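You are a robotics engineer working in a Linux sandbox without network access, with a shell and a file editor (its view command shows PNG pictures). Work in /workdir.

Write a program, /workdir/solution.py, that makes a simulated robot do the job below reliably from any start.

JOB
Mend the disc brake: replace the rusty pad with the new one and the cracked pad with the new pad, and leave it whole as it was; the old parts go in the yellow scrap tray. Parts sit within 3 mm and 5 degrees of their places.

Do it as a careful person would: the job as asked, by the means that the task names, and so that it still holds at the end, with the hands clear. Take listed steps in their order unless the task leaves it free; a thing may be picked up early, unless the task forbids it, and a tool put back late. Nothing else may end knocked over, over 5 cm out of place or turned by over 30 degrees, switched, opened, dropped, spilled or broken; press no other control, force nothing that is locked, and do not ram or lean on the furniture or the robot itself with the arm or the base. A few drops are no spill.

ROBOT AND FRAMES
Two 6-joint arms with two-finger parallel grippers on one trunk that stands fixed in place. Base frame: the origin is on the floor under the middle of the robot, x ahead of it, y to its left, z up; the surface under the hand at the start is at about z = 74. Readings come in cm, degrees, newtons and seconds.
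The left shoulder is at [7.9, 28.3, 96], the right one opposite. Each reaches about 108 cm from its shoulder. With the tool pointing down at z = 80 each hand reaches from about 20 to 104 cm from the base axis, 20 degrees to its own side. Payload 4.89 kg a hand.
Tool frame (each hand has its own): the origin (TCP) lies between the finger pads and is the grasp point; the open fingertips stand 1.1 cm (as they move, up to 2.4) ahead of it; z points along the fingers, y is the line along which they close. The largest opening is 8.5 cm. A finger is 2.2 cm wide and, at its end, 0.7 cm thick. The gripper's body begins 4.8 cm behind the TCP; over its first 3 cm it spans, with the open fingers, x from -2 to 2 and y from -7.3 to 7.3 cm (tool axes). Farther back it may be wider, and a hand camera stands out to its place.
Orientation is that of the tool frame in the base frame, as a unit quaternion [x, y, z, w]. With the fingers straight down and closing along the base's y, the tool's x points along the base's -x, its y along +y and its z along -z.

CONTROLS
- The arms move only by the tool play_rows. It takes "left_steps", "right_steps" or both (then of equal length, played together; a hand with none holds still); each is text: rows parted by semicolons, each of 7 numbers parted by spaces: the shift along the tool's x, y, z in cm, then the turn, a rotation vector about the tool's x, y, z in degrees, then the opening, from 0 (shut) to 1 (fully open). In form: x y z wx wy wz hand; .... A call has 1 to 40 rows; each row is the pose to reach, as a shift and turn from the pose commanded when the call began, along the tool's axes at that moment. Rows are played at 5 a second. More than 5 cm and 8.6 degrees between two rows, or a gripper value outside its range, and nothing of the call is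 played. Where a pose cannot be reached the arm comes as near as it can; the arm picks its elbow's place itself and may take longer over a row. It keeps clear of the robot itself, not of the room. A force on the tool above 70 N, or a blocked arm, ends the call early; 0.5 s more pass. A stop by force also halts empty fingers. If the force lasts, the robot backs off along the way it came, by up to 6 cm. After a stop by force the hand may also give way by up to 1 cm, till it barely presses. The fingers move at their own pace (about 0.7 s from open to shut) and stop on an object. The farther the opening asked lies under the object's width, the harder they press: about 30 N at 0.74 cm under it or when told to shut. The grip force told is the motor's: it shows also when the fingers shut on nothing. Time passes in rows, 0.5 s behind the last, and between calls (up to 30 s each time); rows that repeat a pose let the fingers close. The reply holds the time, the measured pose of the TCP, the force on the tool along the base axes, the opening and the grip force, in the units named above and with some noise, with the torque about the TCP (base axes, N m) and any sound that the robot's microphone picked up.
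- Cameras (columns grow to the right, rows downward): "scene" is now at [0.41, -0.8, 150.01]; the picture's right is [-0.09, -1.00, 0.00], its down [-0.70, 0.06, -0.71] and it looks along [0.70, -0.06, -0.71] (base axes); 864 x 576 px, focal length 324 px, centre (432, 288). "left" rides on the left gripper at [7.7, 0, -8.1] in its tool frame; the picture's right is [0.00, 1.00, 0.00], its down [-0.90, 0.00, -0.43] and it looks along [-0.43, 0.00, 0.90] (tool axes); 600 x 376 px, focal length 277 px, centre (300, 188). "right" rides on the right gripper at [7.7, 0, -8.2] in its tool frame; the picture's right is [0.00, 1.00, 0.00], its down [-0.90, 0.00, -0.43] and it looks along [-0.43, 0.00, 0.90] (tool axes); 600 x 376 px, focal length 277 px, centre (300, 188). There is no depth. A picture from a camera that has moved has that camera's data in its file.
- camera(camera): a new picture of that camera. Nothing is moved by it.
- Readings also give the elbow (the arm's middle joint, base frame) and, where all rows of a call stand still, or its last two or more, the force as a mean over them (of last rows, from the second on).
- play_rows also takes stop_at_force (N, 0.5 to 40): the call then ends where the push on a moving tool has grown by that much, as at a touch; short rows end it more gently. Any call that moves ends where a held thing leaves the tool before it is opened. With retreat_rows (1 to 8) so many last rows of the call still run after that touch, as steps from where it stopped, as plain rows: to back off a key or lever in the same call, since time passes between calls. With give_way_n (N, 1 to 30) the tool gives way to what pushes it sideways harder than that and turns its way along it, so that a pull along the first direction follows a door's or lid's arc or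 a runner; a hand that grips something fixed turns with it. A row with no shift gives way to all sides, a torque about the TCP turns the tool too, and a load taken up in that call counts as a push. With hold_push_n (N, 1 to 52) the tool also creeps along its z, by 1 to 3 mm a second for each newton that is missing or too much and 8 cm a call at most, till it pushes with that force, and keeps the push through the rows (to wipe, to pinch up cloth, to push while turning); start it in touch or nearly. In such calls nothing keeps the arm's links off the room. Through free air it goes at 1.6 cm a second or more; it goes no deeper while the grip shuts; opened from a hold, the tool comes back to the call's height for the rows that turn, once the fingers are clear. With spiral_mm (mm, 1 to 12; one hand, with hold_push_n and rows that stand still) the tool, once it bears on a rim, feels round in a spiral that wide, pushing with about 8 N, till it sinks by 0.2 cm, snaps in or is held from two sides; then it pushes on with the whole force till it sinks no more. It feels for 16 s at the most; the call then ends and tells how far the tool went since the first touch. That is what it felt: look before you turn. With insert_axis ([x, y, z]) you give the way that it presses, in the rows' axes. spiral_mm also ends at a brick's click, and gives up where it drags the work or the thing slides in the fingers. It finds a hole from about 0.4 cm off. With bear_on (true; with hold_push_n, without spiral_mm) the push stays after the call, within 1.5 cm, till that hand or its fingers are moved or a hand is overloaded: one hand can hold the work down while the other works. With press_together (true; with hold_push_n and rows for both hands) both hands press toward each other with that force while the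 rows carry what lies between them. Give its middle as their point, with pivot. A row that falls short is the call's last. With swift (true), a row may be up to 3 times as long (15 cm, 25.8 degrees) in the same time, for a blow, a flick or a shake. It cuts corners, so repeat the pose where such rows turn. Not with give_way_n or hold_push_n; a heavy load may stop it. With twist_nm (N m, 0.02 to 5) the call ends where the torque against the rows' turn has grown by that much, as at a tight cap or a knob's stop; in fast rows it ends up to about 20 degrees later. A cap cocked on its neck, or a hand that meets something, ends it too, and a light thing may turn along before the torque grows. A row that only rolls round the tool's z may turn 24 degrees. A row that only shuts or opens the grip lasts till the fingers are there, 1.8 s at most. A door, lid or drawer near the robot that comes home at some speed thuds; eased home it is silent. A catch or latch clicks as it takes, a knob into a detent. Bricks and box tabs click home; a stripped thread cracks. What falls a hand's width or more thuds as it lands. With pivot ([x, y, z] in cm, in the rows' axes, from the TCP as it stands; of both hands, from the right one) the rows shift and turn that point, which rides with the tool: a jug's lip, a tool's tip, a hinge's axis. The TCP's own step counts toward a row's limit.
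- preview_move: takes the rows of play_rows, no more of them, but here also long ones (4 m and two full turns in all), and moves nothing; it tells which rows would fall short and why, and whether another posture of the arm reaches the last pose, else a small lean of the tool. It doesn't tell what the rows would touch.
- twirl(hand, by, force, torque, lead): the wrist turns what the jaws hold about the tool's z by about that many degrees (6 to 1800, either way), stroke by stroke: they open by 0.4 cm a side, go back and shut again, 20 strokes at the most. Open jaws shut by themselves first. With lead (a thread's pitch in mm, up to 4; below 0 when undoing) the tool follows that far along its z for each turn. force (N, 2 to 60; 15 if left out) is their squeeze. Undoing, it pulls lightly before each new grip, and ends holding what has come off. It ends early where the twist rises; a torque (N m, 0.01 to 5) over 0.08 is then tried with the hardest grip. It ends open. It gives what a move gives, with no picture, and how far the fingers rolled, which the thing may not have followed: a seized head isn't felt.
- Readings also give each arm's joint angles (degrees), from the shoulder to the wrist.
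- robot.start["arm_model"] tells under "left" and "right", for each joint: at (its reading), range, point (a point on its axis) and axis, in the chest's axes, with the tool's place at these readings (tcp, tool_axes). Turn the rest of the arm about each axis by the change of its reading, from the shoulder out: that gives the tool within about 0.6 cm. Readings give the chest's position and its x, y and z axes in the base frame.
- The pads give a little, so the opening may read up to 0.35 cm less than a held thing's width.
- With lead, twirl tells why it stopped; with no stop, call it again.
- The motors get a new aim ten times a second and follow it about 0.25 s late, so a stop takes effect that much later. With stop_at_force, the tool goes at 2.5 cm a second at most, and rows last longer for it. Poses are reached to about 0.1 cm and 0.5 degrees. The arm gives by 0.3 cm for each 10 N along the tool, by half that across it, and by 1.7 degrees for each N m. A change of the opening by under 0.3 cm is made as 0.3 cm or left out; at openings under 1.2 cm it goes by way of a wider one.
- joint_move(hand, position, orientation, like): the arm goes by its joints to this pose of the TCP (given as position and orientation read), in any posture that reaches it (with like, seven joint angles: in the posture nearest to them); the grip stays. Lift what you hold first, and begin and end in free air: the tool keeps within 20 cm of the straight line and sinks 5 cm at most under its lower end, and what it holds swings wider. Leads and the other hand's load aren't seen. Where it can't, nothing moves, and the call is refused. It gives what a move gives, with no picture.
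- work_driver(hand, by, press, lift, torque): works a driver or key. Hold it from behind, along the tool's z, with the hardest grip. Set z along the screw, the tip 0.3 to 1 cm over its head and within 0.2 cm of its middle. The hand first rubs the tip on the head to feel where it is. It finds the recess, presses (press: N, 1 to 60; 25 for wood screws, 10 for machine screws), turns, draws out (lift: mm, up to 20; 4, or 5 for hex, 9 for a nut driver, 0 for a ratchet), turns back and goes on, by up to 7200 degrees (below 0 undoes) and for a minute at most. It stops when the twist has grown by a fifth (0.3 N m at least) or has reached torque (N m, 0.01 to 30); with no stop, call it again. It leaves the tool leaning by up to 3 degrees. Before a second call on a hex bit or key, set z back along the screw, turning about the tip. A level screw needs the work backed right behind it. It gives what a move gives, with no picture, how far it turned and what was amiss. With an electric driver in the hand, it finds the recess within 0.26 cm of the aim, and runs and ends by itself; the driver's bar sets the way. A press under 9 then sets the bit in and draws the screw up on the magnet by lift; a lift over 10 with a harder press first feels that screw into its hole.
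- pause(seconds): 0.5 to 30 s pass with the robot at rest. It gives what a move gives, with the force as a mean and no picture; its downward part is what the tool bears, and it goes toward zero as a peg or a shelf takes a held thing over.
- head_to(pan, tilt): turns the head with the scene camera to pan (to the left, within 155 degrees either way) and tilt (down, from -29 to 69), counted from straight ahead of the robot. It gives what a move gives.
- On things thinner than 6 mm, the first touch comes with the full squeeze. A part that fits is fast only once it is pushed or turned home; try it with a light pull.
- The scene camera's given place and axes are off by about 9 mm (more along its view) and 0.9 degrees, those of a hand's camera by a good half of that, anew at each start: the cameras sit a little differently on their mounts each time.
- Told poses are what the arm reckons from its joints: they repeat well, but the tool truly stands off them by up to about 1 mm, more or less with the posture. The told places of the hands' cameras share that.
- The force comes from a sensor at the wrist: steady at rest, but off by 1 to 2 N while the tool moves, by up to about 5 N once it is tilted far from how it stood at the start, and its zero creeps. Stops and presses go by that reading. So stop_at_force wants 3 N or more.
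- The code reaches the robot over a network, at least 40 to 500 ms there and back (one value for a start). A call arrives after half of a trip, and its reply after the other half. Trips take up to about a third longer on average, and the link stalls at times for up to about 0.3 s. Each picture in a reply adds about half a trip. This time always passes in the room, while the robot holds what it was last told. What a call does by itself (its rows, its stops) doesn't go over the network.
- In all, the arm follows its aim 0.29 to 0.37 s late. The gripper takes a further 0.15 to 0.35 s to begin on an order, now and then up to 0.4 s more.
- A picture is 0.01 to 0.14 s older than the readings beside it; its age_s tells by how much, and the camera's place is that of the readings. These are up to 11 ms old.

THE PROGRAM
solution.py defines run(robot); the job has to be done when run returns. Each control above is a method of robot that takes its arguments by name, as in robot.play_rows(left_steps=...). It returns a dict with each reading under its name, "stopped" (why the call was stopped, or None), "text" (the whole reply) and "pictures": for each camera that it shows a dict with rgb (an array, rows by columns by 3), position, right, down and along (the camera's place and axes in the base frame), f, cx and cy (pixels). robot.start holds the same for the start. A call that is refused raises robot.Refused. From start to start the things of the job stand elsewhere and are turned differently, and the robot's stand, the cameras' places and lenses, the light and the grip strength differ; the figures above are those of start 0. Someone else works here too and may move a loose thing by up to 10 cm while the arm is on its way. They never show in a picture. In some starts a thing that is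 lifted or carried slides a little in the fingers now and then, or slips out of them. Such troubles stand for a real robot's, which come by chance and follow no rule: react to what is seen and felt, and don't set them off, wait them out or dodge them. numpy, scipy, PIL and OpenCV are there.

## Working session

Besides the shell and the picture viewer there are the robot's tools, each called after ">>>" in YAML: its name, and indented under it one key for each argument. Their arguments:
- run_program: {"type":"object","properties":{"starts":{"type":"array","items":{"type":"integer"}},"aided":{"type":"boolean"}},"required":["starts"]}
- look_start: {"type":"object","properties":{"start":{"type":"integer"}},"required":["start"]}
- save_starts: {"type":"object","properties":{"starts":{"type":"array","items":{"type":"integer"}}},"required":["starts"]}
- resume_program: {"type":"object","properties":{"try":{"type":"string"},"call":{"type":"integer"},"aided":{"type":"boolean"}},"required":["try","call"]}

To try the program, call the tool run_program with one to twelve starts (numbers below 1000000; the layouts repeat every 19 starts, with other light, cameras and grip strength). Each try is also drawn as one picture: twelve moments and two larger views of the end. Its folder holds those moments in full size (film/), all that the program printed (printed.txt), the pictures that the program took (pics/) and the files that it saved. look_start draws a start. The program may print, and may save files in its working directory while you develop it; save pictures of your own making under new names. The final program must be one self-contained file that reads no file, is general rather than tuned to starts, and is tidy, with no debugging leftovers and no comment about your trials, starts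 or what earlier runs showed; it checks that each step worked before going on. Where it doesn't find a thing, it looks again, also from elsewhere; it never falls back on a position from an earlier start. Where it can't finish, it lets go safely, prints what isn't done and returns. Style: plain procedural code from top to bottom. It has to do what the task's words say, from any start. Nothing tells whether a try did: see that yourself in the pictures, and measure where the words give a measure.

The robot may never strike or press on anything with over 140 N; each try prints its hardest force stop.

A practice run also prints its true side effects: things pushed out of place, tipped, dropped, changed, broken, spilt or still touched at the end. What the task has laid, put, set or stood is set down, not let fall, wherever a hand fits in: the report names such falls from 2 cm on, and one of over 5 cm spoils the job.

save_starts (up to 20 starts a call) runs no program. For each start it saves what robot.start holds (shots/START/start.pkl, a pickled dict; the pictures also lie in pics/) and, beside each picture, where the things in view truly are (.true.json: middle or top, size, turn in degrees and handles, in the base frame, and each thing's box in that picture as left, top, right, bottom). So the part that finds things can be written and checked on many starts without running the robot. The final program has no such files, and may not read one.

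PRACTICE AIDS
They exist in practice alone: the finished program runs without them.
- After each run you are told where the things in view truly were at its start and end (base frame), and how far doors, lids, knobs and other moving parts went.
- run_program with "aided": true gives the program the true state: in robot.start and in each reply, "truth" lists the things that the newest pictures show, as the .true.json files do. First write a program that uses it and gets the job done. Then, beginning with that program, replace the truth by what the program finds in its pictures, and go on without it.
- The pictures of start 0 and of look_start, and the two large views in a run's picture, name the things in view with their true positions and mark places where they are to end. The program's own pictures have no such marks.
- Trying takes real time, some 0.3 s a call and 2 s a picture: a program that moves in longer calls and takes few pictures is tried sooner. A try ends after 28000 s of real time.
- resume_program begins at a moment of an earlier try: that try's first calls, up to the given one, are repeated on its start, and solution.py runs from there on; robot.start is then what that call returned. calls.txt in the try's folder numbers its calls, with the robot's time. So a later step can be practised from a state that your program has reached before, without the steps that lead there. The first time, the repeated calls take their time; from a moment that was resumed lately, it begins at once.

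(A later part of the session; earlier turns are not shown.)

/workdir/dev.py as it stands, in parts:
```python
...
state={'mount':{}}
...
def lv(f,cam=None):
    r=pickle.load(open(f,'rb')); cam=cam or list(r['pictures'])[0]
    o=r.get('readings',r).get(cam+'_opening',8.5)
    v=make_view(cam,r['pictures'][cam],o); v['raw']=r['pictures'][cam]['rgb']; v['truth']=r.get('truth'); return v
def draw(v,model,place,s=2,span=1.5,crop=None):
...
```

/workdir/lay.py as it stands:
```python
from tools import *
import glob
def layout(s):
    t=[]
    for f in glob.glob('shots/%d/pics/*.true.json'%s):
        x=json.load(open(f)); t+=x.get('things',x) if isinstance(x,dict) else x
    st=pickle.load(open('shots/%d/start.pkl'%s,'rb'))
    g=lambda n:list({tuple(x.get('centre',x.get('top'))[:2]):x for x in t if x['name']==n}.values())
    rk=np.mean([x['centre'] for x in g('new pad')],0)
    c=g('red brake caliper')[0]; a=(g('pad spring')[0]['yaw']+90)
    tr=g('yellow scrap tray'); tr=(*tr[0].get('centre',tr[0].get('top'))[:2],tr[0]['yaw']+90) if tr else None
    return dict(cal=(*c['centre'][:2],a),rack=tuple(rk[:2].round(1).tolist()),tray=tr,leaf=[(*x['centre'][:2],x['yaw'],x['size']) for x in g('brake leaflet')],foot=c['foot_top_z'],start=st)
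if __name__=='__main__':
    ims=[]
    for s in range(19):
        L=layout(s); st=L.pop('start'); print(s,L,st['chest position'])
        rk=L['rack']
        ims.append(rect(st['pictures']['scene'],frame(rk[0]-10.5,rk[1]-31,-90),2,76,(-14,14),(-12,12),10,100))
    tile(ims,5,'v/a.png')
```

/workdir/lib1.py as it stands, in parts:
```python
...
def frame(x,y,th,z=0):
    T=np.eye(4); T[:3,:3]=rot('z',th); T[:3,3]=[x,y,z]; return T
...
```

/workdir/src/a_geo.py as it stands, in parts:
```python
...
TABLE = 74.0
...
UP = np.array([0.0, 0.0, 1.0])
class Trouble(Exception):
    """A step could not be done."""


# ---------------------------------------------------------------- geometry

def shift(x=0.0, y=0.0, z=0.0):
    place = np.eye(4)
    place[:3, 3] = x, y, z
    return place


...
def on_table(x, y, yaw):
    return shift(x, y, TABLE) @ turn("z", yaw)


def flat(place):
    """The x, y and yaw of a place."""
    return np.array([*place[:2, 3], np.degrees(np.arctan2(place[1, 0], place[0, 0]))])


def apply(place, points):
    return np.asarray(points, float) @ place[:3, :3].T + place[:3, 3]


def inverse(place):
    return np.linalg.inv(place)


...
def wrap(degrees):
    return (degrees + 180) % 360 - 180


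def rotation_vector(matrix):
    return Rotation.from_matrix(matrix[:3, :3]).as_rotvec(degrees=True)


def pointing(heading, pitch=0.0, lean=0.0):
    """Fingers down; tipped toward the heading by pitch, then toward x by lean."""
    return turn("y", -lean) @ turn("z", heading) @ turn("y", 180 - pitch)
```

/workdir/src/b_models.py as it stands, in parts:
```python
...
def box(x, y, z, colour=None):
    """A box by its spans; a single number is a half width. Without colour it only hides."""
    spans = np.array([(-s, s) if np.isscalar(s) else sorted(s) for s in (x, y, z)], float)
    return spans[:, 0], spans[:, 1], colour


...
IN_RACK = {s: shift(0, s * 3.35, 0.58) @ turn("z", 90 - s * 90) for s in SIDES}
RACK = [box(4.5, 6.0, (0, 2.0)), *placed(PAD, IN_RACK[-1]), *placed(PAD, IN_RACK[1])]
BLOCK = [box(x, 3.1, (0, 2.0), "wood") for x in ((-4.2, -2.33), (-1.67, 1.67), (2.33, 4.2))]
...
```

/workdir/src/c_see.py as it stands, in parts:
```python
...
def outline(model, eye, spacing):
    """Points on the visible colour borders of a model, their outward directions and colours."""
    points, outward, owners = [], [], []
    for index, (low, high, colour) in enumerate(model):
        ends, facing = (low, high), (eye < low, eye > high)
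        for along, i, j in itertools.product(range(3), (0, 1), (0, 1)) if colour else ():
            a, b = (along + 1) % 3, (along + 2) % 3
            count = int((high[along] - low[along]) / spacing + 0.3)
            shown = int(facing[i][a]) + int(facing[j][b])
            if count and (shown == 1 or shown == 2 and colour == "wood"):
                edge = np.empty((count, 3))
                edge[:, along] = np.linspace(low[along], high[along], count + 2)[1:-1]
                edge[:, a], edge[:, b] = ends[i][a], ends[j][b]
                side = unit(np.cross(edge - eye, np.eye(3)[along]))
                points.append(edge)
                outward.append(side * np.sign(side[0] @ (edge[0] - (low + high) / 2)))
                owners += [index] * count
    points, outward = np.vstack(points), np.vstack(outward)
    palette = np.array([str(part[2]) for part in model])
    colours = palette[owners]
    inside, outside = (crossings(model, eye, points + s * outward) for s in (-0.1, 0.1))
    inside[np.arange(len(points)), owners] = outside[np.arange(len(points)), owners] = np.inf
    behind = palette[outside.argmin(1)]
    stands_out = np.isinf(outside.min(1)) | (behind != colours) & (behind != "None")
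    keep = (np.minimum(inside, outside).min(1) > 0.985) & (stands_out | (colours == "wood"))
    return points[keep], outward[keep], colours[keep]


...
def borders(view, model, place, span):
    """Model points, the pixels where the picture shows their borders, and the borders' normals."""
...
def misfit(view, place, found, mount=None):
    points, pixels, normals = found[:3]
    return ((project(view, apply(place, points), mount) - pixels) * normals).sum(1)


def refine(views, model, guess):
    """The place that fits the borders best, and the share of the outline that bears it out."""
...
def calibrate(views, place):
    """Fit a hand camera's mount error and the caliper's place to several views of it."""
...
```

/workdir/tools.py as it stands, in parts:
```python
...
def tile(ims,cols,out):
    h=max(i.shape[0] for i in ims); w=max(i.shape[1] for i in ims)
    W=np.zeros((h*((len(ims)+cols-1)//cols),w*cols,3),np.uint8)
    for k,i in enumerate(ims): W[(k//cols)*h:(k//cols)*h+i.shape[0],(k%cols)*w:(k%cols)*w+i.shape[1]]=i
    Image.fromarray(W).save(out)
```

View /workdir/v/a.png

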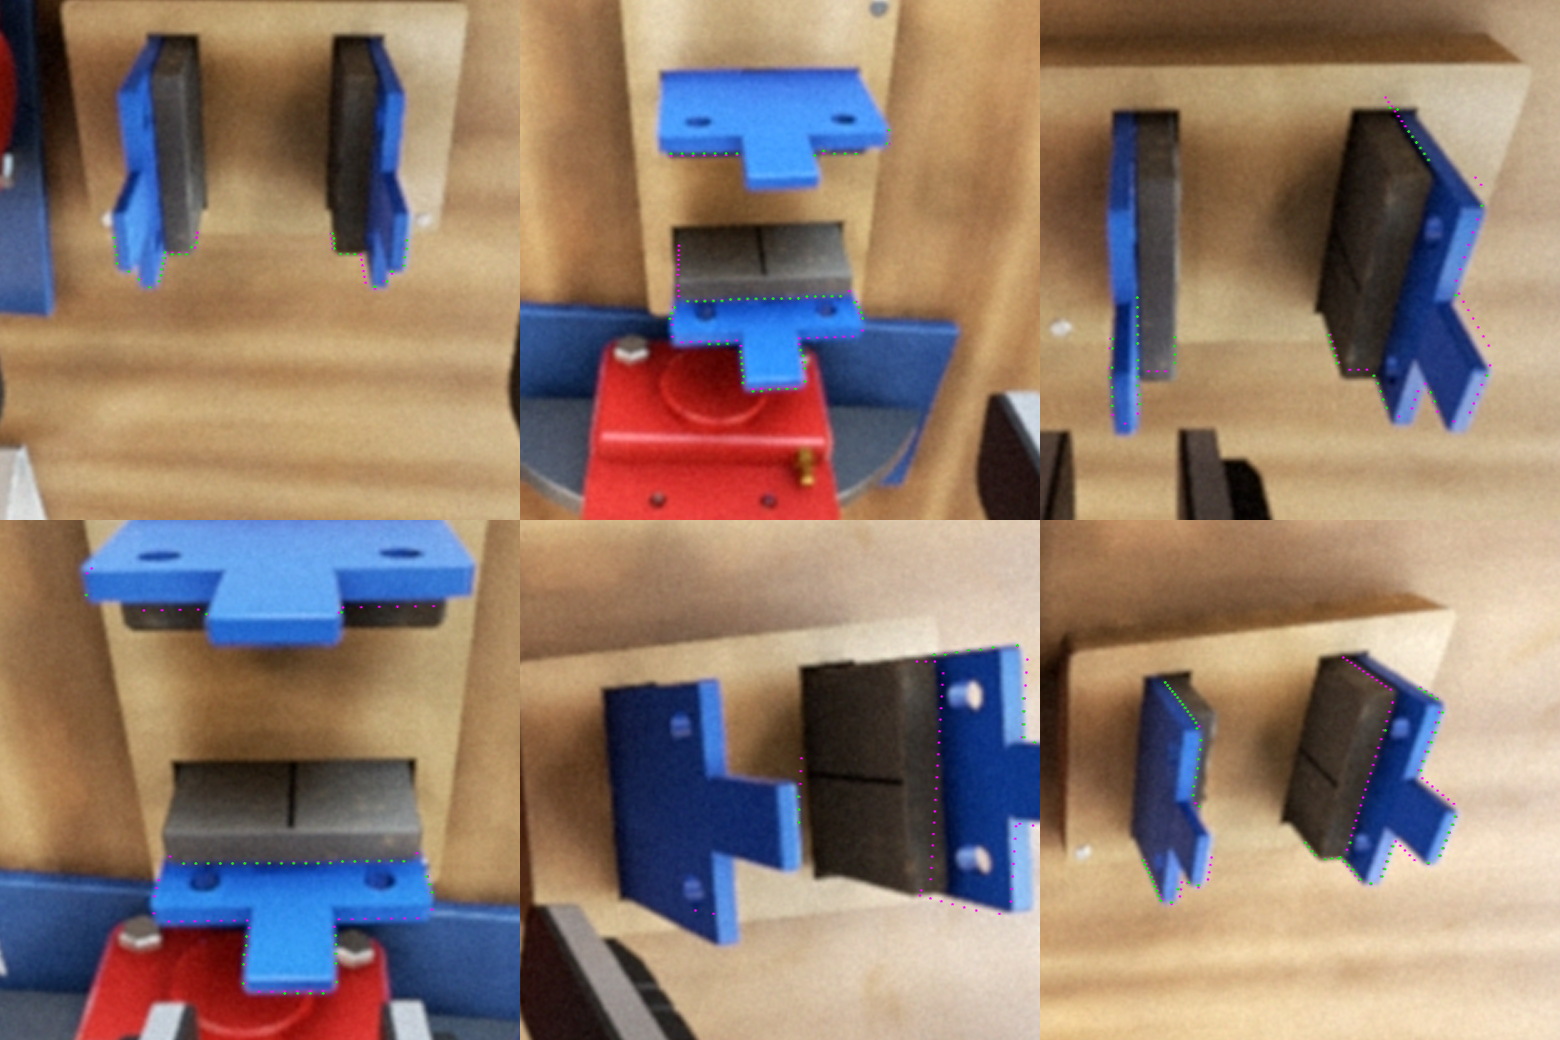

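```bash
cd /workdir && python - <<'EOF'
s=open('src/c_see.py').read()
s=s.replace("(0, 1), (0, 1)) if colour else ():","(0, 1), (0, 1)) if colour not in (None, \"plain\") else ():")
open('src/c_see.py','w').write(s)
s=open('src/b_models.py').read()
s=s.replace("box(4.5, 6.0, (0, 2.0))",'box(4.5, 6.0, (0, 2.2), "plain")')
open('src/b_models.py','w').write(s)
EOF
cat > t4.py <<'EOF'
from dev import *
vs=[lv('runs/002_start0/%s.pkl'%n) for n in ['top','top0','front','side1','side2']]
P,sh=calibrate(vs,on_table(79.2,14.1,-6)); print(flat(P),sh,state['mount'])
V=[lv('runs/'+f+'.pkl') for f in ['002_start0/rack','002_start0/rack2','012_start0/r-1','013_start0/r-1','011_start0/empty','011_start0/left2']]
P,sh=refine(V,RACK,(81.55,27.42,0)); print(flat(P),sh)
faces=[(0,3.1),(0,.9),(0,2.9),(1,3.6),(1,3.1),(1,2.2),(2,7.08),(2,9.28),(2,5.58)]
def move(P,d):
    Q=P.copy()
    for (ax,val),dd in zip(faces,d):
        m=abs(abs(P[:,ax])-val)<1e-6; Q[m,ax]+=dd*np.sign(P[m,ax])
    return Q
F=[borders(v,RACK,P,4) for v in V]
for fit_mount in (0,1):
  def res(x): return np.concatenate([misfit(v,on_table(*x[:3]),(move(f[0],x[9:]),f[1],f[2]),x[3:9]) for v,f in zip(V,F)]+[(x[3:9]-state['mount']['left'])*(3 if fit_mount else 1000)])
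  r=least_squares(res,np.r_[flat(P),state['mount']['left'],np.zeros(9)],loss='cauchy',f_scale=.6)
  print(r.x[:9],[(f,round(float(f[1]+d),2)) for f,d in zip(faces,r.x[9:])],np.median(abs(r.fun)))
tile([draw(v,RACK,P,2.5,4,crop=260) for v in V],3,'v/a.png')
EOF
python t4.py
```

```text
[79.3  14.01 -5.7 ] 0.5066666666666667 {'left': array([ 0.4 , -0.07,  0.05,  0.09,  0.28,  0.33]), 'right': array([0., 0., 0., 0., 0., 0.]), 'scene': array([0., 0., 0., 0., 0., 0.])}
[81.47 27.42  0.38] 0.3259319617029945
[81.56 27.39  0.65  0.4   0.12  0.05  0.09  0.28  0.33] [((0, 3.1), 3.09), ((0, 0.9), 0.83), ((0, 2.9), 3.0), ((1, 3.6), 3.59), ((1, 3.1), 3.18), ((1, 2.2), 2.25), ((2, 7.08), 7.43), ((2, 9.28), 9.52), ((2, 5.58), 5.72)] 0.4789053269048974
[81.58 27.39  0.37  0.43  0.03  0.17  0.09  0.19  0.64] [((0, 3.1), 3.09), ((0, 0.9), 0.81), ((0, 2.9), 2.99), ((1, 3.6), 3.59), ((1, 3.1), 3.18), ((1, 2.2), 2.24), ((2, 7.08), 7.31), ((2, 9.28), 9.4), ((2, 5.58), 5.59)] 0.4207246980739573
```

View /workdir/v/a.png

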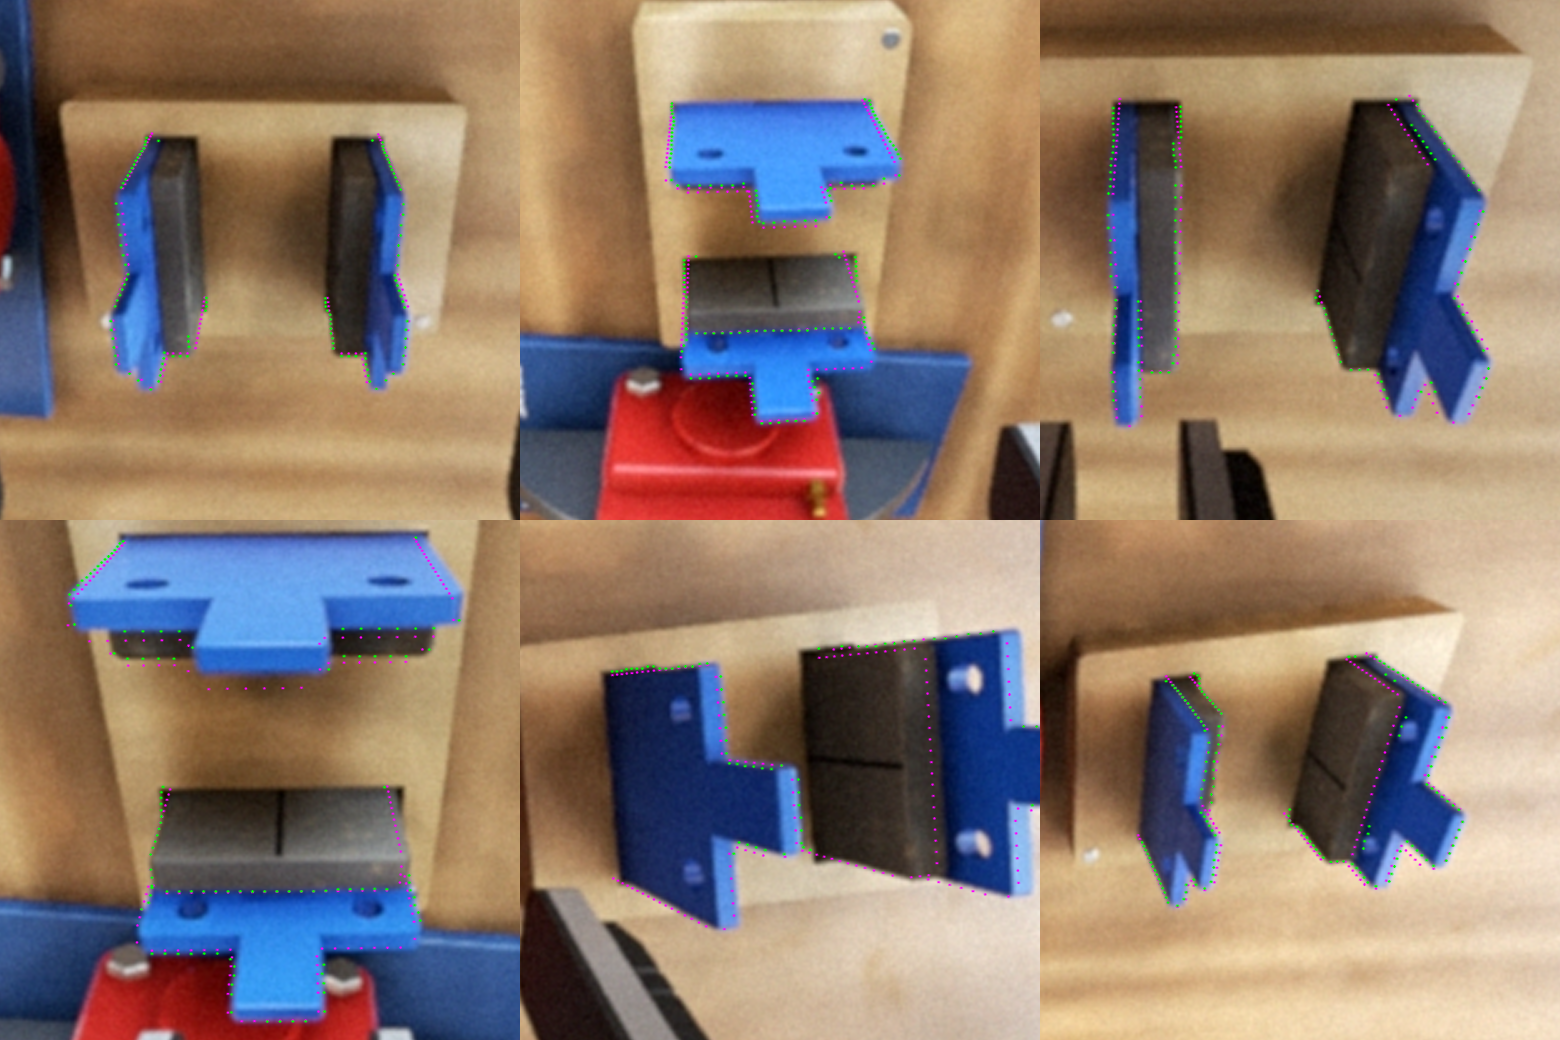

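```bash
cd /workdir && python - <<'EOF'
from lay import *
for s in range(19):
    t=[]
    for f in glob.glob('shots/%d/pics/*.true.json'%s):
        x=json.load(open(f)); t+=x.get('things',x) if isinstance(x,dict) else x
    d={x['name']:x for x in t if 'centre' in x}
    print(s,[round(d[n]['centre'][1]-d['red brake caliper']['centre'][1],1) if n in d else None for n in('rusty pad','cracked pad')],end='; ')
st=layout(0)['start']; print(st.keys()); print(st['arm_model']['right'])
EOF
cat > src/d_arm.py <<'EOF'
# ---------------------------------------------------------------- reach and room

def joints_for(hand, place):
    """The six joint angles that put the tool at a place, or None."""
    arm = state["arms"][hand]
    bearing = np.degrees(np.arctan2(*(place[:3, 3] - arm["point"][0])[1::-1]))
    angles = arm["at"].copy()
    angles[0] = bearing + (-12 if hand == "left" else 12)
    angles[5] = angles[0] - split(place)[1]
    for _ in range(30):
        chain, axes, points = np.eye(4), [], []
        for axis, point, change in zip(arm["axis"], arm["point"], np.radians(angles - arm["at"])):
            axes.append(chain[:3, :3] @ axis)
            points.append(apply(chain, point))
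            joint = np.eye(4)
            joint[:3, :3] = cv2.Rodrigues(axis * change)[0]
            joint[:3, 3] = point - joint[:3, :3] @ point
            chain = chain @ joint
        now, axes = chain @ arm["tool"], np.array(axes)
        error = np.r_[place[:3, 3] - now[:3, 3], 20 * np.radians(rotation_vector(place @ inverse(now)))]
        if np.linalg.norm(error) < 0.05:
            angles[5] = wrap(angles[5])
            return angles
        jacobian = np.r_[np.cross(axes, now[:3, 3] - points).T, 20 * axes.T]
        change = np.degrees(np.linalg.solve(jacobian.T @ jacobian + 0.5 * np.eye(6), jacobian.T @ error))
        angles += change * min(1, 20 / abs(change).max())
    return None


def ease(hand, places):
    """Degrees by which the arm stays off its limits and its stretched postures at these places."""
    least, limits = 90, state["arms"][hand]["range"]
    for place in places:
        angles = joints_for(hand, place)
        if angles is None:
            return -1
        least = min(least, angles[2], 80 - abs(angles[4] - 90) + 10,
                    2 * (angles - limits[:, 0])[[0, 1, 3, 5]].min(), 2 * (limits[:, 1] - angles).min())
    return least


def hand_shape(opening):
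    """Points over the fingers, body and camera of a hand, in its tool frame."""
    half = opening / 2
    parts = [box(2.0, half + 3.4, (-7.8, -3.2)), box(4.0, 4.5, (-20, -7.8)), box((4, 10.2), 2.4, (-11.5, -7.2))]
    for s in SIDES:
        parts += [box(1.1, (s * half, s * (half + 0.75)), (0.8, 2.4)),
                  box(1.1, (s * half, s * (half + 1.4)), (-1.6, 0.8)),
                  box(1.6, (s * half, s * (half + 2.6)), (-3.2, -1.6))]
    return filled(parts)


def filled(model):
    spans = [[np.linspace(a, b, int((b - a) / 1.4) + 2) for a, b in zip(low, high)] for low, high, _ in model]
    return np.vstack([list(itertools.product(*s)) for s in spans])


def clearance(points, skip=()):
    """The least distance from these points to the known things on the table."""
    least = 99.0
    for name, place in state["places"].items():
        if name not in skip:
            lows, highs = (np.array([part[k] for part in state["models"][name]]) for k in (0, 1))
            local = apply(inverse(place), points)[:, None]
            gaps = np.maximum(lows - local, local - highs)
            least = min(least, (np.linalg.norm(np.maximum(gaps, 0), axis=2) + np.minimum(gaps.max(2), 0)).min())
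    return least


def room(places, opening, skip=()):
    """How far a hand at these places keeps from the table and the things on it."""
    points = np.vstack([apply(place, hand_shape(opening)) for place in places])
    return min(clearance(points, skip), points[:, 2].min() - TABLE + 0.5)


def choose(options, what):
    """The first of (choice, hand, places, room) that is comfortable, else the least awkward."""
    best = (0, None)
    for choice, hand, places, gap in options:
        merit = min(gap / 0.6, 1) if gap > 0.6 * best[0] else 0
        merit = merit and min(merit, (ease(hand, places) - 6) / 22)
        if merit >= 1:
            return choice
        best = max(best, (merit, choice), key=lambda entry: entry[0])
    if best[1] is None:
        raise Trouble(f"no arm has the reach and the room to {what}")
    return best[1]


def raised(place, load=None):
    """The place, lifted until the hand and its load would pass over everything."""
    points = hand_shape(8.5) if load is None else np.vstack([hand_shape(2), filled(load)])
    return shift(z=max(0, TABLE + 13 - apply(place, points)[:, 2].min())) @ place


# ---------------------------------------------------------------- moving

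def reading(hand, name):
    return np.array(state["reply"][f"{hand}_{name}"])


def tool(hand):
    place = shift(*reading(hand, "position"))
    place[:3, :3] = Rotation.from_quat(reading(hand, "orientation")).as_matrix()
    return place


def load_on(hand, axes):
    """Force and torque on the tool, along the axes of a place."""
    force = state["reply"].get(f"{hand}_mean force", reading(hand, "force"))
    return np.array([force, reading(hand, "torque")]) @ axes[:3, :3]


def split(place):
    """A tool's orientation as its tilt from straight down and its heading."""
    axis = np.cross(-UP, place[:3, 2])
    tilt = axis * np.arccos(np.clip(-place[2, 2], -1, 1)) / max(np.linalg.norm(axis), 1e-9)
    upright = Rotation.from_rotvec(-tilt).apply(-place[:3, 0])
    return tilt, np.degrees(np.arctan2(upright[1], upright[0]))


def play(hand, rows, **options):
    """Play rows of shift and turn; False if a touch ended them early."""
    text = ";".join(" ".join(f"{value:.4f}" for value in (*row, state["grip"][hand])) for row in rows)
    state["reply"] = state["robot"].play_rows(**{f"{hand}_steps": text}, **options)
    stopped = state["reply"]["stopped"]
    if state["held"][hand] and (reading(hand, "opening") < 0.25 or "left the tool" in (stopped or "")):
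        state["held"][hand] = None
        raise Dropped("a part slipped out of the fingers")
    if stopped and "stop_at_force" not in options:
        raise Trouble(stopped)
    return not stopped


def move(hand, goal, step=4.0, guard=None, rest=2):
    """Go straight to the goal; with a guard, stop at a touch of that force and return False."""
    start = tool(hand)
    (tilt_from, heading), (tilt_to, final) = split(start), split(goal)
    swing = wrap(final - heading)
    angles = joints_for(hand, goal) if abs(swing) > 20 else None
    if angles is not None:
        now = reading(hand, "joint angles")
        swing += 360 * round((angles[0] - angles[5] - now[0] + now[6] - swing) / 360)
    angle = abs(swing) + np.degrees(np.linalg.norm(tilt_to - tilt_from))
    distance = np.linalg.norm(goal[:3, 3] - start[:3, 3])
    needed = max(distance / step, angle / min(8, 12 * step))
    legs = int(needed / 22) + 1
    count = int(np.ceil(1.5 * needed / legs + 0.01))
    last = start
    for leg in range(legs):
        rows, back = [], inverse(last)
        for t in np.arange(1, count + 1) / count:
            t = (leg + t * t * (3 - 2 * t)) / legs
            last = shift(*start[:3, 3] + t * (goal - start)[:3, 3])
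            last[:3, :3] = Rotation.from_rotvec(tilt_from + t * (tilt_to - tilt_from)).as_matrix()
            last = last @ pointing(heading + t * swing)
            rows.append([*(back @ last)[:3, 3], *rotation_vector(back @ last)])
        if not play(hand, rows + rows[-1:] * rest, **({"stop_at_force": guard} if guard else {})):
            return False
    return True


def settle(hand, goal, step=4.0, within=0.05):
    """Go through free air to the goal and take out what is left of the error."""
    for _ in range(3):
        move(hand, goal, step, rest=3)
        error = inverse(goal) @ tool(hand)
        off = max(np.linalg.norm(error[:3, 3]), np.linalg.norm(rotation_vector(error)) / 5)
        if off < within:
            break
    if off > 0.5 + within:
        raise Trouble(f"the {hand} arm fell short of a pose")


def travel(hand, goal, within=0.05):
    """Go up, over the things on the table and down to the goal."""
    start, load = tool(hand), state["held"][hand]
    between = inverse(start) @ goal
    if np.linalg.norm((goal - start)[:2, 3]) > 1.5 or np.linalg.norm(rotation_vector(between)) > 6:
        for place, high in ((start, raised(start, load)), (goal, raised(goal, load))):
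            if high[2, 3] > place[2, 3] + 0.3:
                move(hand, high, rest=0)
    settle(hand, goal, within=within)


def set_fingers(hand, opening):
    state["grip"][hand] = min(opening / 8.5, 1.0)
    play(hand, [np.zeros(6)] * 6)


def park(hand):
    place = shift(50, 46 if hand == "left" else -46, TABLE + 33) @ pointing(0)
    if np.linalg.norm((tool(hand) - place)[:3, 3]) > 2:
        travel(hand, place, within=1)


EOF
python - <<'EOF'
s=open('/workdir/src/a_geo.py').read()
s=s.replace('''    """A step could not be done."""

''','''    """A step could not be done."""


class Dropped(Trouble):
    """The part that a hand held is gone."""


state = {}

''')
open('/workdir/src/a_geo.py','w').write(s)
EOF
```

```text
0 [1.3, -1.4]; 1 [1.3, -1.3]; 2 [1.3, -1.3]; 3 [1.4, -1.4]; 4 [1.4, -1.4]; 5 [1.3, -1.3]; 6 [1.3, -1.3]; 7 [1.4, -1.4]; 8 [1.1, -1.1]; 9 [1.0, -1.0]; 10 [1.3, -1.4]; 11 [1.4, -1.3]; 12 [1.3, -1.4]; 13 [1.4, -1.4]; 14 [1.4, -1.4]; 15 [1.4, -1.4]; 16 [1.4, -1.3]; 17 [1.4, -1.4]; 18 [1.3, -1.4]; dict_keys(['stopped', 'text', 'clock', 'left_position', 'left_orientation', 'left_force', 'left_torque', 'left_opening', 'left_finger_force', 'left_joint angles', 'left_elbow', 'right_position', 'right_orientation', 'right_force', 'right_torque', 'right_opening', 'right_finger_force', 'right_joint angles', 'right_elbow', 'chest position', 'chest axes', 'head pan, tilt', 'pictures', 'arm_model'])
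{'at': [9.36, 17.05, 0.0, 87.75, 104.86, 89.92, 9.44], 'range': [[-170.0, 170.0], [-95.0, 112.0], [0.0, 0.0], [2.0, 164.0], [-66.0, 273.0], [-170.0, 170.0], [-175.0, 175.0]], 'point': [[6.0, -42.0, 0.0], [3.76, -28.38, 0.0], [3.76, -28.38, 0.0], [18.18, -39.28, 40.63], [55.58, -33.12, 30.62], [53.51, -20.59, 30.62], [63.39, -18.95, 20.63]], 'axis': [[0.0, 0.0, 1.0], [-0.1626, 0.9867, 0.0], [0.0, 0.0, 0.0], [-0.1626, 0.9867, 0.0], [0.1626, -0.9867, 0.0], [-0.9867, -0.1626, -0.0011], [0.0009, 0.0015, -1.0]], 'slides': [False, False, False, False, False, False, False], 'tcp': [63.4, -18.93, 6.42], 'tool_axes': [[-1.0, 0.0014, -0.0009], [0.0014, 1.0, 0.0015], [0.0009, 0.0015, -1.0]]}
```

```bash
cd /workdir && ls && wc -l src/*.py
```

```text
chk1.py
crop.py
dev.py
e1.py
e10.py
e2.py
e3.py
e4.py
e5.py
e6.py
e7.py
e8.py
e9.py
fit0.py
kin.py
lay.py
lib0.py
lib1.py
mk.sh
mont.py
pics
reach.py
reach2.py
runs
shots
solution.py
src
start0
summ.py
t1.py
t2.py
t3.py
t4.py
tools.py
v
x0.npy
   77 src/a_geo.py
   45 src/b_models.py
  174 src/c_see.py
  196 src/d_arm.py
  492 total
```

```bash
cd /workdir && cat src/a_geo.py src/b_models.py src/c_see.py
```

```text
"""Replace both pads of the disc brake and put the old ones in the scrap tray.

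Lengths are in cm, angles in degrees, forces in N. A place is a 4x4 matrix in
the base frame. The caliper's own axes are u (along the disc), v (along the
pins, away from their heads) and z (up from the table).
"""
import itertools

import cv2
import numpy as np
from scipy.optimize import least_squares
from scipy.spatial.transform import Rotation

TABLE = 74.0
HANDS = ("left", "right")
UP = np.array([0.0, 0.0, 1.0])


class Trouble(Exception):
    """A step could not be done."""


class Dropped(Trouble):
    """The part that a hand held is gone."""


state = {}


# ---------------------------------------------------------------- geometry

def shift(x=0.0, y=0.0, z=0.0):
    place = np.eye(4)
    place[:3, 3] = x, y, z
    return place


def turn(axis, degrees):
    place = np.eye(4)
    place[:3, :3] = Rotation.from_euler(axis, degrees, degrees=True).as_matrix()
    return place


def on_table(x, y, yaw):
    return shift(x, y, TABLE) @ turn("z", yaw)


def flat(place):
    """The x, y and yaw of a place."""
    return np.array([*place[:2, 3], np.degrees(np.arctan2(place[1, 0], place[0, 0]))])


def apply(place, points):
    return np.asarray(points, float) @ place[:3, :3].T + place[:3, 3]


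def inverse(place):
    return np.linalg.inv(place)


def unit(vectors):
    return vectors / np.linalg.norm(vectors, axis=-1, keepdims=True)


def wrap(degrees):
    return (degrees + 180) % 360 - 180


def rotation_vector(matrix):
    return Rotation.from_matrix(matrix[:3, :3]).as_rotvec(degrees=True)


def pointing(heading, pitch=0.0, lean=0.0):
    """Fingers down; tipped toward the heading by pitch, then toward x by lean."""
    return turn("y", -lean) @ turn("z", heading) @ turn("y", 180 - pitch)


# ---------------------------------------------------------------- the things

def box(x, y, z, colour=None):
    """A box by its spans; a single number is a half width. Without colour it only hides."""
    spans = np.array([(-s, s) if np.isscalar(s) else sorted(s) for s in (x, y, z)], float)
    return spans[:, 0], spans[:, 1], colour


def placed(model, place):
    """The boxes of a model after a shift and whole quarter turns."""
    return [box(*apply(place, [low, high]).T, colour) for low, high, colour in model]


SIDES = (-1, 1)
CALIPER = [
    box(11.24, 5.6, (0.05, 0.8), "blue"),
    *[box(4.53, (s * 2.12, s * 3.39), (7.0, 9.2), "red") for s in SIDES],
    *[box((s * 3.16, s * 4.53), 2.12, (7.0, 9.2), "red") for s in SIDES],
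    *[box(4.4, (s * 2.2, s * 4.6), (0.8, 7.0)) for s in SIDES],
    *[box((s * 3.3, s * 4.4), 2.2, (0.8, 7.0)) for s in SIDES],
    *[box(1.8, (s * 4.6, s * 5.6), (2.3, 6.0)) for s in SIDES],
    *[box((s * 1.4, s * 2.6), (-5.2, -3.4), (7.8, 9.0)) for s in SIDES],
    box(10.0, 0.6, (0.8, 3.0)), box(8.3, 0.6, (3.0, 5.2)), box(6.3, 0.6, (5.2, 6.8)),
    box(0.9, 2.1, (9.3, 11.5)),
]
PAD = [
    box(3.1, 0.25, (0, 6.5), "blue"), box(0.9, 0.25, (6.5, 8.7), "blue"),
    box(2.9, (-1.15, -0.25), (0.1, 5.0), "dark"),
]
IN_RACK = {s: shift(0, s * 3.35, 0.58) @ turn("z", 90 - s * 90) for s in SIDES}
RACK = [box(4.5, 6.0, (0, 2.2), "plain"), *placed(PAD, IN_RACK[-1]), *placed(PAD, IN_RACK[1])]
BLOCK = [box(x, 3.1, (0, 2.0), "wood") for x in ((-4.2, -2.33), (-1.67, 1.67), (2.33, 4.2))]
TRAY = [
    box(8.8, 6.8, (0, 0.4), "yellow"),
    *[box((s * 8.7, s * (8.9 + w)), 6.9 + w, z, "yellow") for s in SIDES for w, z in ((0, (0, 2.7)), (0.6, (2.7, 3)))],
    *[box(8.9 + w, (s * 6.7, s * (6.9 + w)), z, "yellow") for s in SIDES for w, z in ((0, (0, 2.7)), (0.6, (2.7, 3)))],
]
SPRING = [
    box(0.7, 1.5, (3.05, 3.2), "steel"),
    *[box((s * 0.6, s * 2.75), 1.5, (0, 0.15), "steel") for s in SIDES],
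    *[box((s * 2.65, s * 2.8), 1.5, (0, 0.8), "steel") for s in SIDES],
]
PIN = [box(0.45, (-1.8, 0), 0.4, "steel"), box(0.2, (0, 6.7), 0.15, "steel")]


# ---------------------------------------------------------------- seeing

def make_view(name, picture, opening):
    """A picture with its camera's told place and one map for each colour."""
    rgb = cv2.GaussianBlur(picture["rgb"].astype(np.float32), (0, 0), 0.6)
    r, g, b = np.moveaxis(rgb + 8, 2, 0)
    ramp = lambda value, low, high: np.clip((value - low) / (high - low), 0, 1)
    maps = {
        "red": ramp(1 - np.maximum(g, b) / r, 0.35, 0.65),
        "blue": ramp((b - r) / (b + r), 0.0, 0.25),
        "yellow": ramp(1 - b / np.minimum(r, g), 0.45, 0.65) * ramp(g / r, 0.55, 0.68),
        "steel": ramp(np.log(r / b), 0.5, 0.25) * ramp(np.log(r / b), -0.7, -0.4) * ramp(r + g + b, 60, 110),
        "dark": ramp(np.maximum(r, b), 150, 80),
        "wood": ramp(np.log(r / b), 0.15, 0.3) * ramp(g / r, 0.55, 0.65) * ramp(r, 70, 110) * ramp(b / g, 0.4, 0.5),
    }
    left, _, right = np.linalg.svd(np.array([picture[k] for k in ("right", "down", "along")]).T)
    told = shift(*picture["position"])
    told[:3, :3] = left @ right
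    rows, columns = np.indices(r.shape)
    clear = np.ones(r.shape, np.float32)
    if name in HANDS:
        clear[(rows > 212 + 2 * opening) & (abs(columns - picture["cx"]) > 12 * opening - 22)] = 0
    return {"name": name, "rgb": rgb, "maps": maps, "light": np.log(g), "clear": clear, "told": told,
            "f": picture["f"], "centre": np.array([picture["cx"], picture["cy"]])}


def camera_place(view, mount=None):
    """Where the camera really is: the told place, corrected by the error of its mount."""
    mount = state["mount"][view["name"]] if mount is None else mount
    error = shift(*mount[:3])
    error[:3, :3] = Rotation.from_rotvec(mount[3:], degrees=True).as_matrix()
    return view["told"] @ error


def project(view, points, mount=None):
    local = apply(inverse(camera_place(view, mount)), points)
    return view["centre"] + view["f"] * local[..., :2] / np.maximum(local[..., 2:], 0.1)


def sample(image, pixels):
    at = (pixels.reshape(-1, pixels.shape[-2], 2) - 0.5).astype(np.float32)
    return cv2.remap(image, at, None, cv2.INTER_LINEAR).reshape(pixels.shape[:-1] + image.shape[2:])


def crossings(model, eye, points):
    """For each sight line and box: where the line enters it (1 is at the point), else infinity."""
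    lows, highs = (np.array([part[k] for part in model]) for k in (0, 1))
    lines = (points - eye)[:, None] + 1e-9
    a, b = (lows - eye) / lines, (highs - eye) / lines
    enter, leave = np.minimum(a, b).max(2), np.maximum(a, b).min(2)
    return np.where((enter < leave) & (leave > 0), enter, np.inf)


def outline(model, eye, spacing):
    """Points on the visible colour borders of a model, their outward directions and colours."""
    points, outward, owners = [], [], []
    for index, (low, high, colour) in enumerate(model):
        ends, facing = (low, high), (eye < low, eye > high)
        for along, i, j in itertools.product(range(3), (0, 1), (0, 1)) if colour not in (None, "plain") else ():
            a, b = (along + 1) % 3, (along + 2) % 3
            count = int((high[along] - low[along]) / spacing + 0.3)
            shown = int(facing[i][a]) + int(facing[j][b])
            if count and (shown == 1 or shown == 2 and colour == "wood"):
                edge = np.empty((count, 3))
                edge[:, along] = np.linspace(low[along], high[along], count + 2)[1:-1]
                edge[:, a], edge[:, b] = ends[i][a], ends[j][b]
                side = unit(np.cross(edge - eye, np.eye(3)[along]))
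                points.append(edge)
                outward.append(side * np.sign(side[0] @ (edge[0] - (low + high) / 2)))
                owners += [index] * count
    points, outward = np.vstack(points), np.vstack(outward)
    palette = np.array([str(part[2]) for part in model])
    colours = palette[owners]
    inside, outside = (crossings(model, eye, points + s * outward) for s in (-0.1, 0.1))
    inside[np.arange(len(points)), owners] = outside[np.arange(len(points)), owners] = np.inf
    behind = palette[outside.argmin(1)]
    stands_out = np.isinf(outside.min(1)) | (behind != colours) & (behind != "None")
    keep = (np.minimum(inside, outside).min(1) > 0.985) & (stands_out | (colours == "wood"))
    return points[keep], outward[keep], colours[keep]


def contrast(view, inner, outer, colours):
    """How much more of its colour each inner pixel shows than its outer partner."""
    result = np.zeros(inner.shape[:-1], np.float32)
    for colour in set(colours):
        mine = colours == colour
        here, there = inner[..., mine, :], outer[..., mine, :]
        step = sample(view["maps"][colour], here)
        if colour == "wood":
            step *= np.tanh(6 * abs(sample(view["light"], here) - sample(view["light"], there)))
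        else:
            step -= sample(view["maps"][colour], there)
        result[..., mine] = step
    return result * sample(view["clear"], inner) * sample(view["clear"], outer)


def search(view, model, guess, reach, sweep, step):
    """The x, y and yaw within reach and sweep of the guess at which the model fits best."""
    radius = max(np.abs([part[k][:2] for part in model for k in (0, 1)]).max(), 4.0)
    best = np.array(guess, float)
    eye = camera_place(view)[:3, 3]
    pixel = np.linalg.norm(eye - [*best[:2], TABLE]) / view["f"]
    while True:
        turn_step = np.degrees(step / radius) * 1.3
        offsets = step * np.arange(-round(reach / step), round(reach / step) + 1)
        grid = np.array([(x, y, 0) for x in offsets for y in offsets])[:, None]
        found = []
        for yaw in best[2] + turn_step * np.arange(-round(sweep / turn_step), round(sweep / turn_step) + 1):
            place = on_table(*best[:2], yaw)
            points, outward, colours = outline(model, apply(inverse(place), eye), radius / 10)
            width = max(0.8 * step, 1.2 * pixel)
            inner, outer = (project(view, apply(place, points + s * outward) + grid) for s in (-width, width))
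            scores = contrast(view, inner, outer, colours).mean(1)
            found.append((scores.max(), *(best[:2] + grid[scores.argmax(), 0, :2]), yaw))
        score, *best = max(found)
        best = np.array(best)
        if step < 1.5 * pixel:
            return best, score
        reach, sweep, step = 1.3 * step, 1.3 * turn_step, step / 2.5


def borders(view, model, place, span):
    """Model points, the pixels where the picture shows their borders, and the borders' normals."""
    points, outward, colours = outline(model, apply(inverse(place), camera_place(view)[:3, 3]), 0.3)
    pixels = project(view, apply(place, points))
    normals = unit(project(view, apply(place, points + 0.05 * outward)) - pixels)
    steps = np.arange(-span - 1, span + 1.01, 0.25)
    lines = pixels + steps[:, None, None] * normals
    profile = sum(sample(view["rgb"], lines + s * normals[:, ::-1] * [1, -1]) for s in (-1.2, 0, 1.2))
    slope = np.linalg.norm(profile[8:] - profile[:-8], axis=2)
    match = contrast(view, lines[4:-4] - 2 * normals, lines[4:-4] + 2 * normals, colours)
    peak = (slope[1:-1] >= slope[2:]) & (slope[1:-1] >= slope[:-2]) & (slope[1:-1] > 20)
    merit = peak * match[1:-1] * np.sqrt(slope[1:-1])
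    i, k = merit.argmax(0) + 1, np.arange(len(points))
    before, top, after = slope[i - 1, k], slope[i, k], slope[i + 1, k]
    offset = steps[i + 4] + 0.125 * (before - after) / np.minimum(before - 2 * top + after, -1e-6)
    seen = peak[i - 1, k] & (match[i, k] > 0.25)
    return points[seen], (pixels + offset[:, None] * normals)[seen], normals[seen], sample(view["clear"], pixels[None]).sum()


def misfit(view, place, found, mount=None):
    points, pixels, normals = found[:3]
    return ((project(view, apply(place, points), mount) - pixels) * normals).sum(1)


def refine(views, model, guess):
    """The place that fits the borders best, and the share of the outline that bears it out."""
    pose = np.array(guess, float)
    for span in (3, 2, 1.5):
        found = [borders(view, model, on_table(*pose), span) for view in views]
        start = pose
        errors = lambda p: np.concatenate(
            [misfit(view, on_table(*p), f) for view, f in zip(views, found)] + [(p - start) * [1, 1, 0.1]])
        pose = least_squares(errors, pose, loss="cauchy", f_scale=span / 4).x
    share = (abs(errors(pose)[:-3]) < 0.8).sum() / max(sum(f[3] for f in found), 30)
    return on_table(*pose), share


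def calibrate(views, place):
    """Fit a hand camera's mount error and the caliper's place to several views of it."""
    name = views[0]["name"]
    places = [on_table(*search(view, CALIPER, flat(place), 2.0, 5, 0.5)[0]) for view in views]
    values = np.r_[flat(place), state["mount"][name]]
    for span in (5, 4, 2.5, 1.5, 1.5):
        found = [borders(view, CALIPER, seen_at, span) for view, seen_at in zip(views, places)]
        errors = lambda p: np.concatenate(
            [misfit(view, on_table(*p[:3]), f, p[3:]) for view, f in zip(views, found)] + [p[3:]])
        values = least_squares(errors, values, loss="cauchy", f_scale=span / 3).x
        state["mount"][name] = values[3:]
        places = [on_table(*values[:3])] * len(views)
    shares = [(abs(misfit(view, places[0], f)) < 0.8).sum() / max(f[3], 30) for view, f in zip(views, found)]
    return places[0], min(shares)
```

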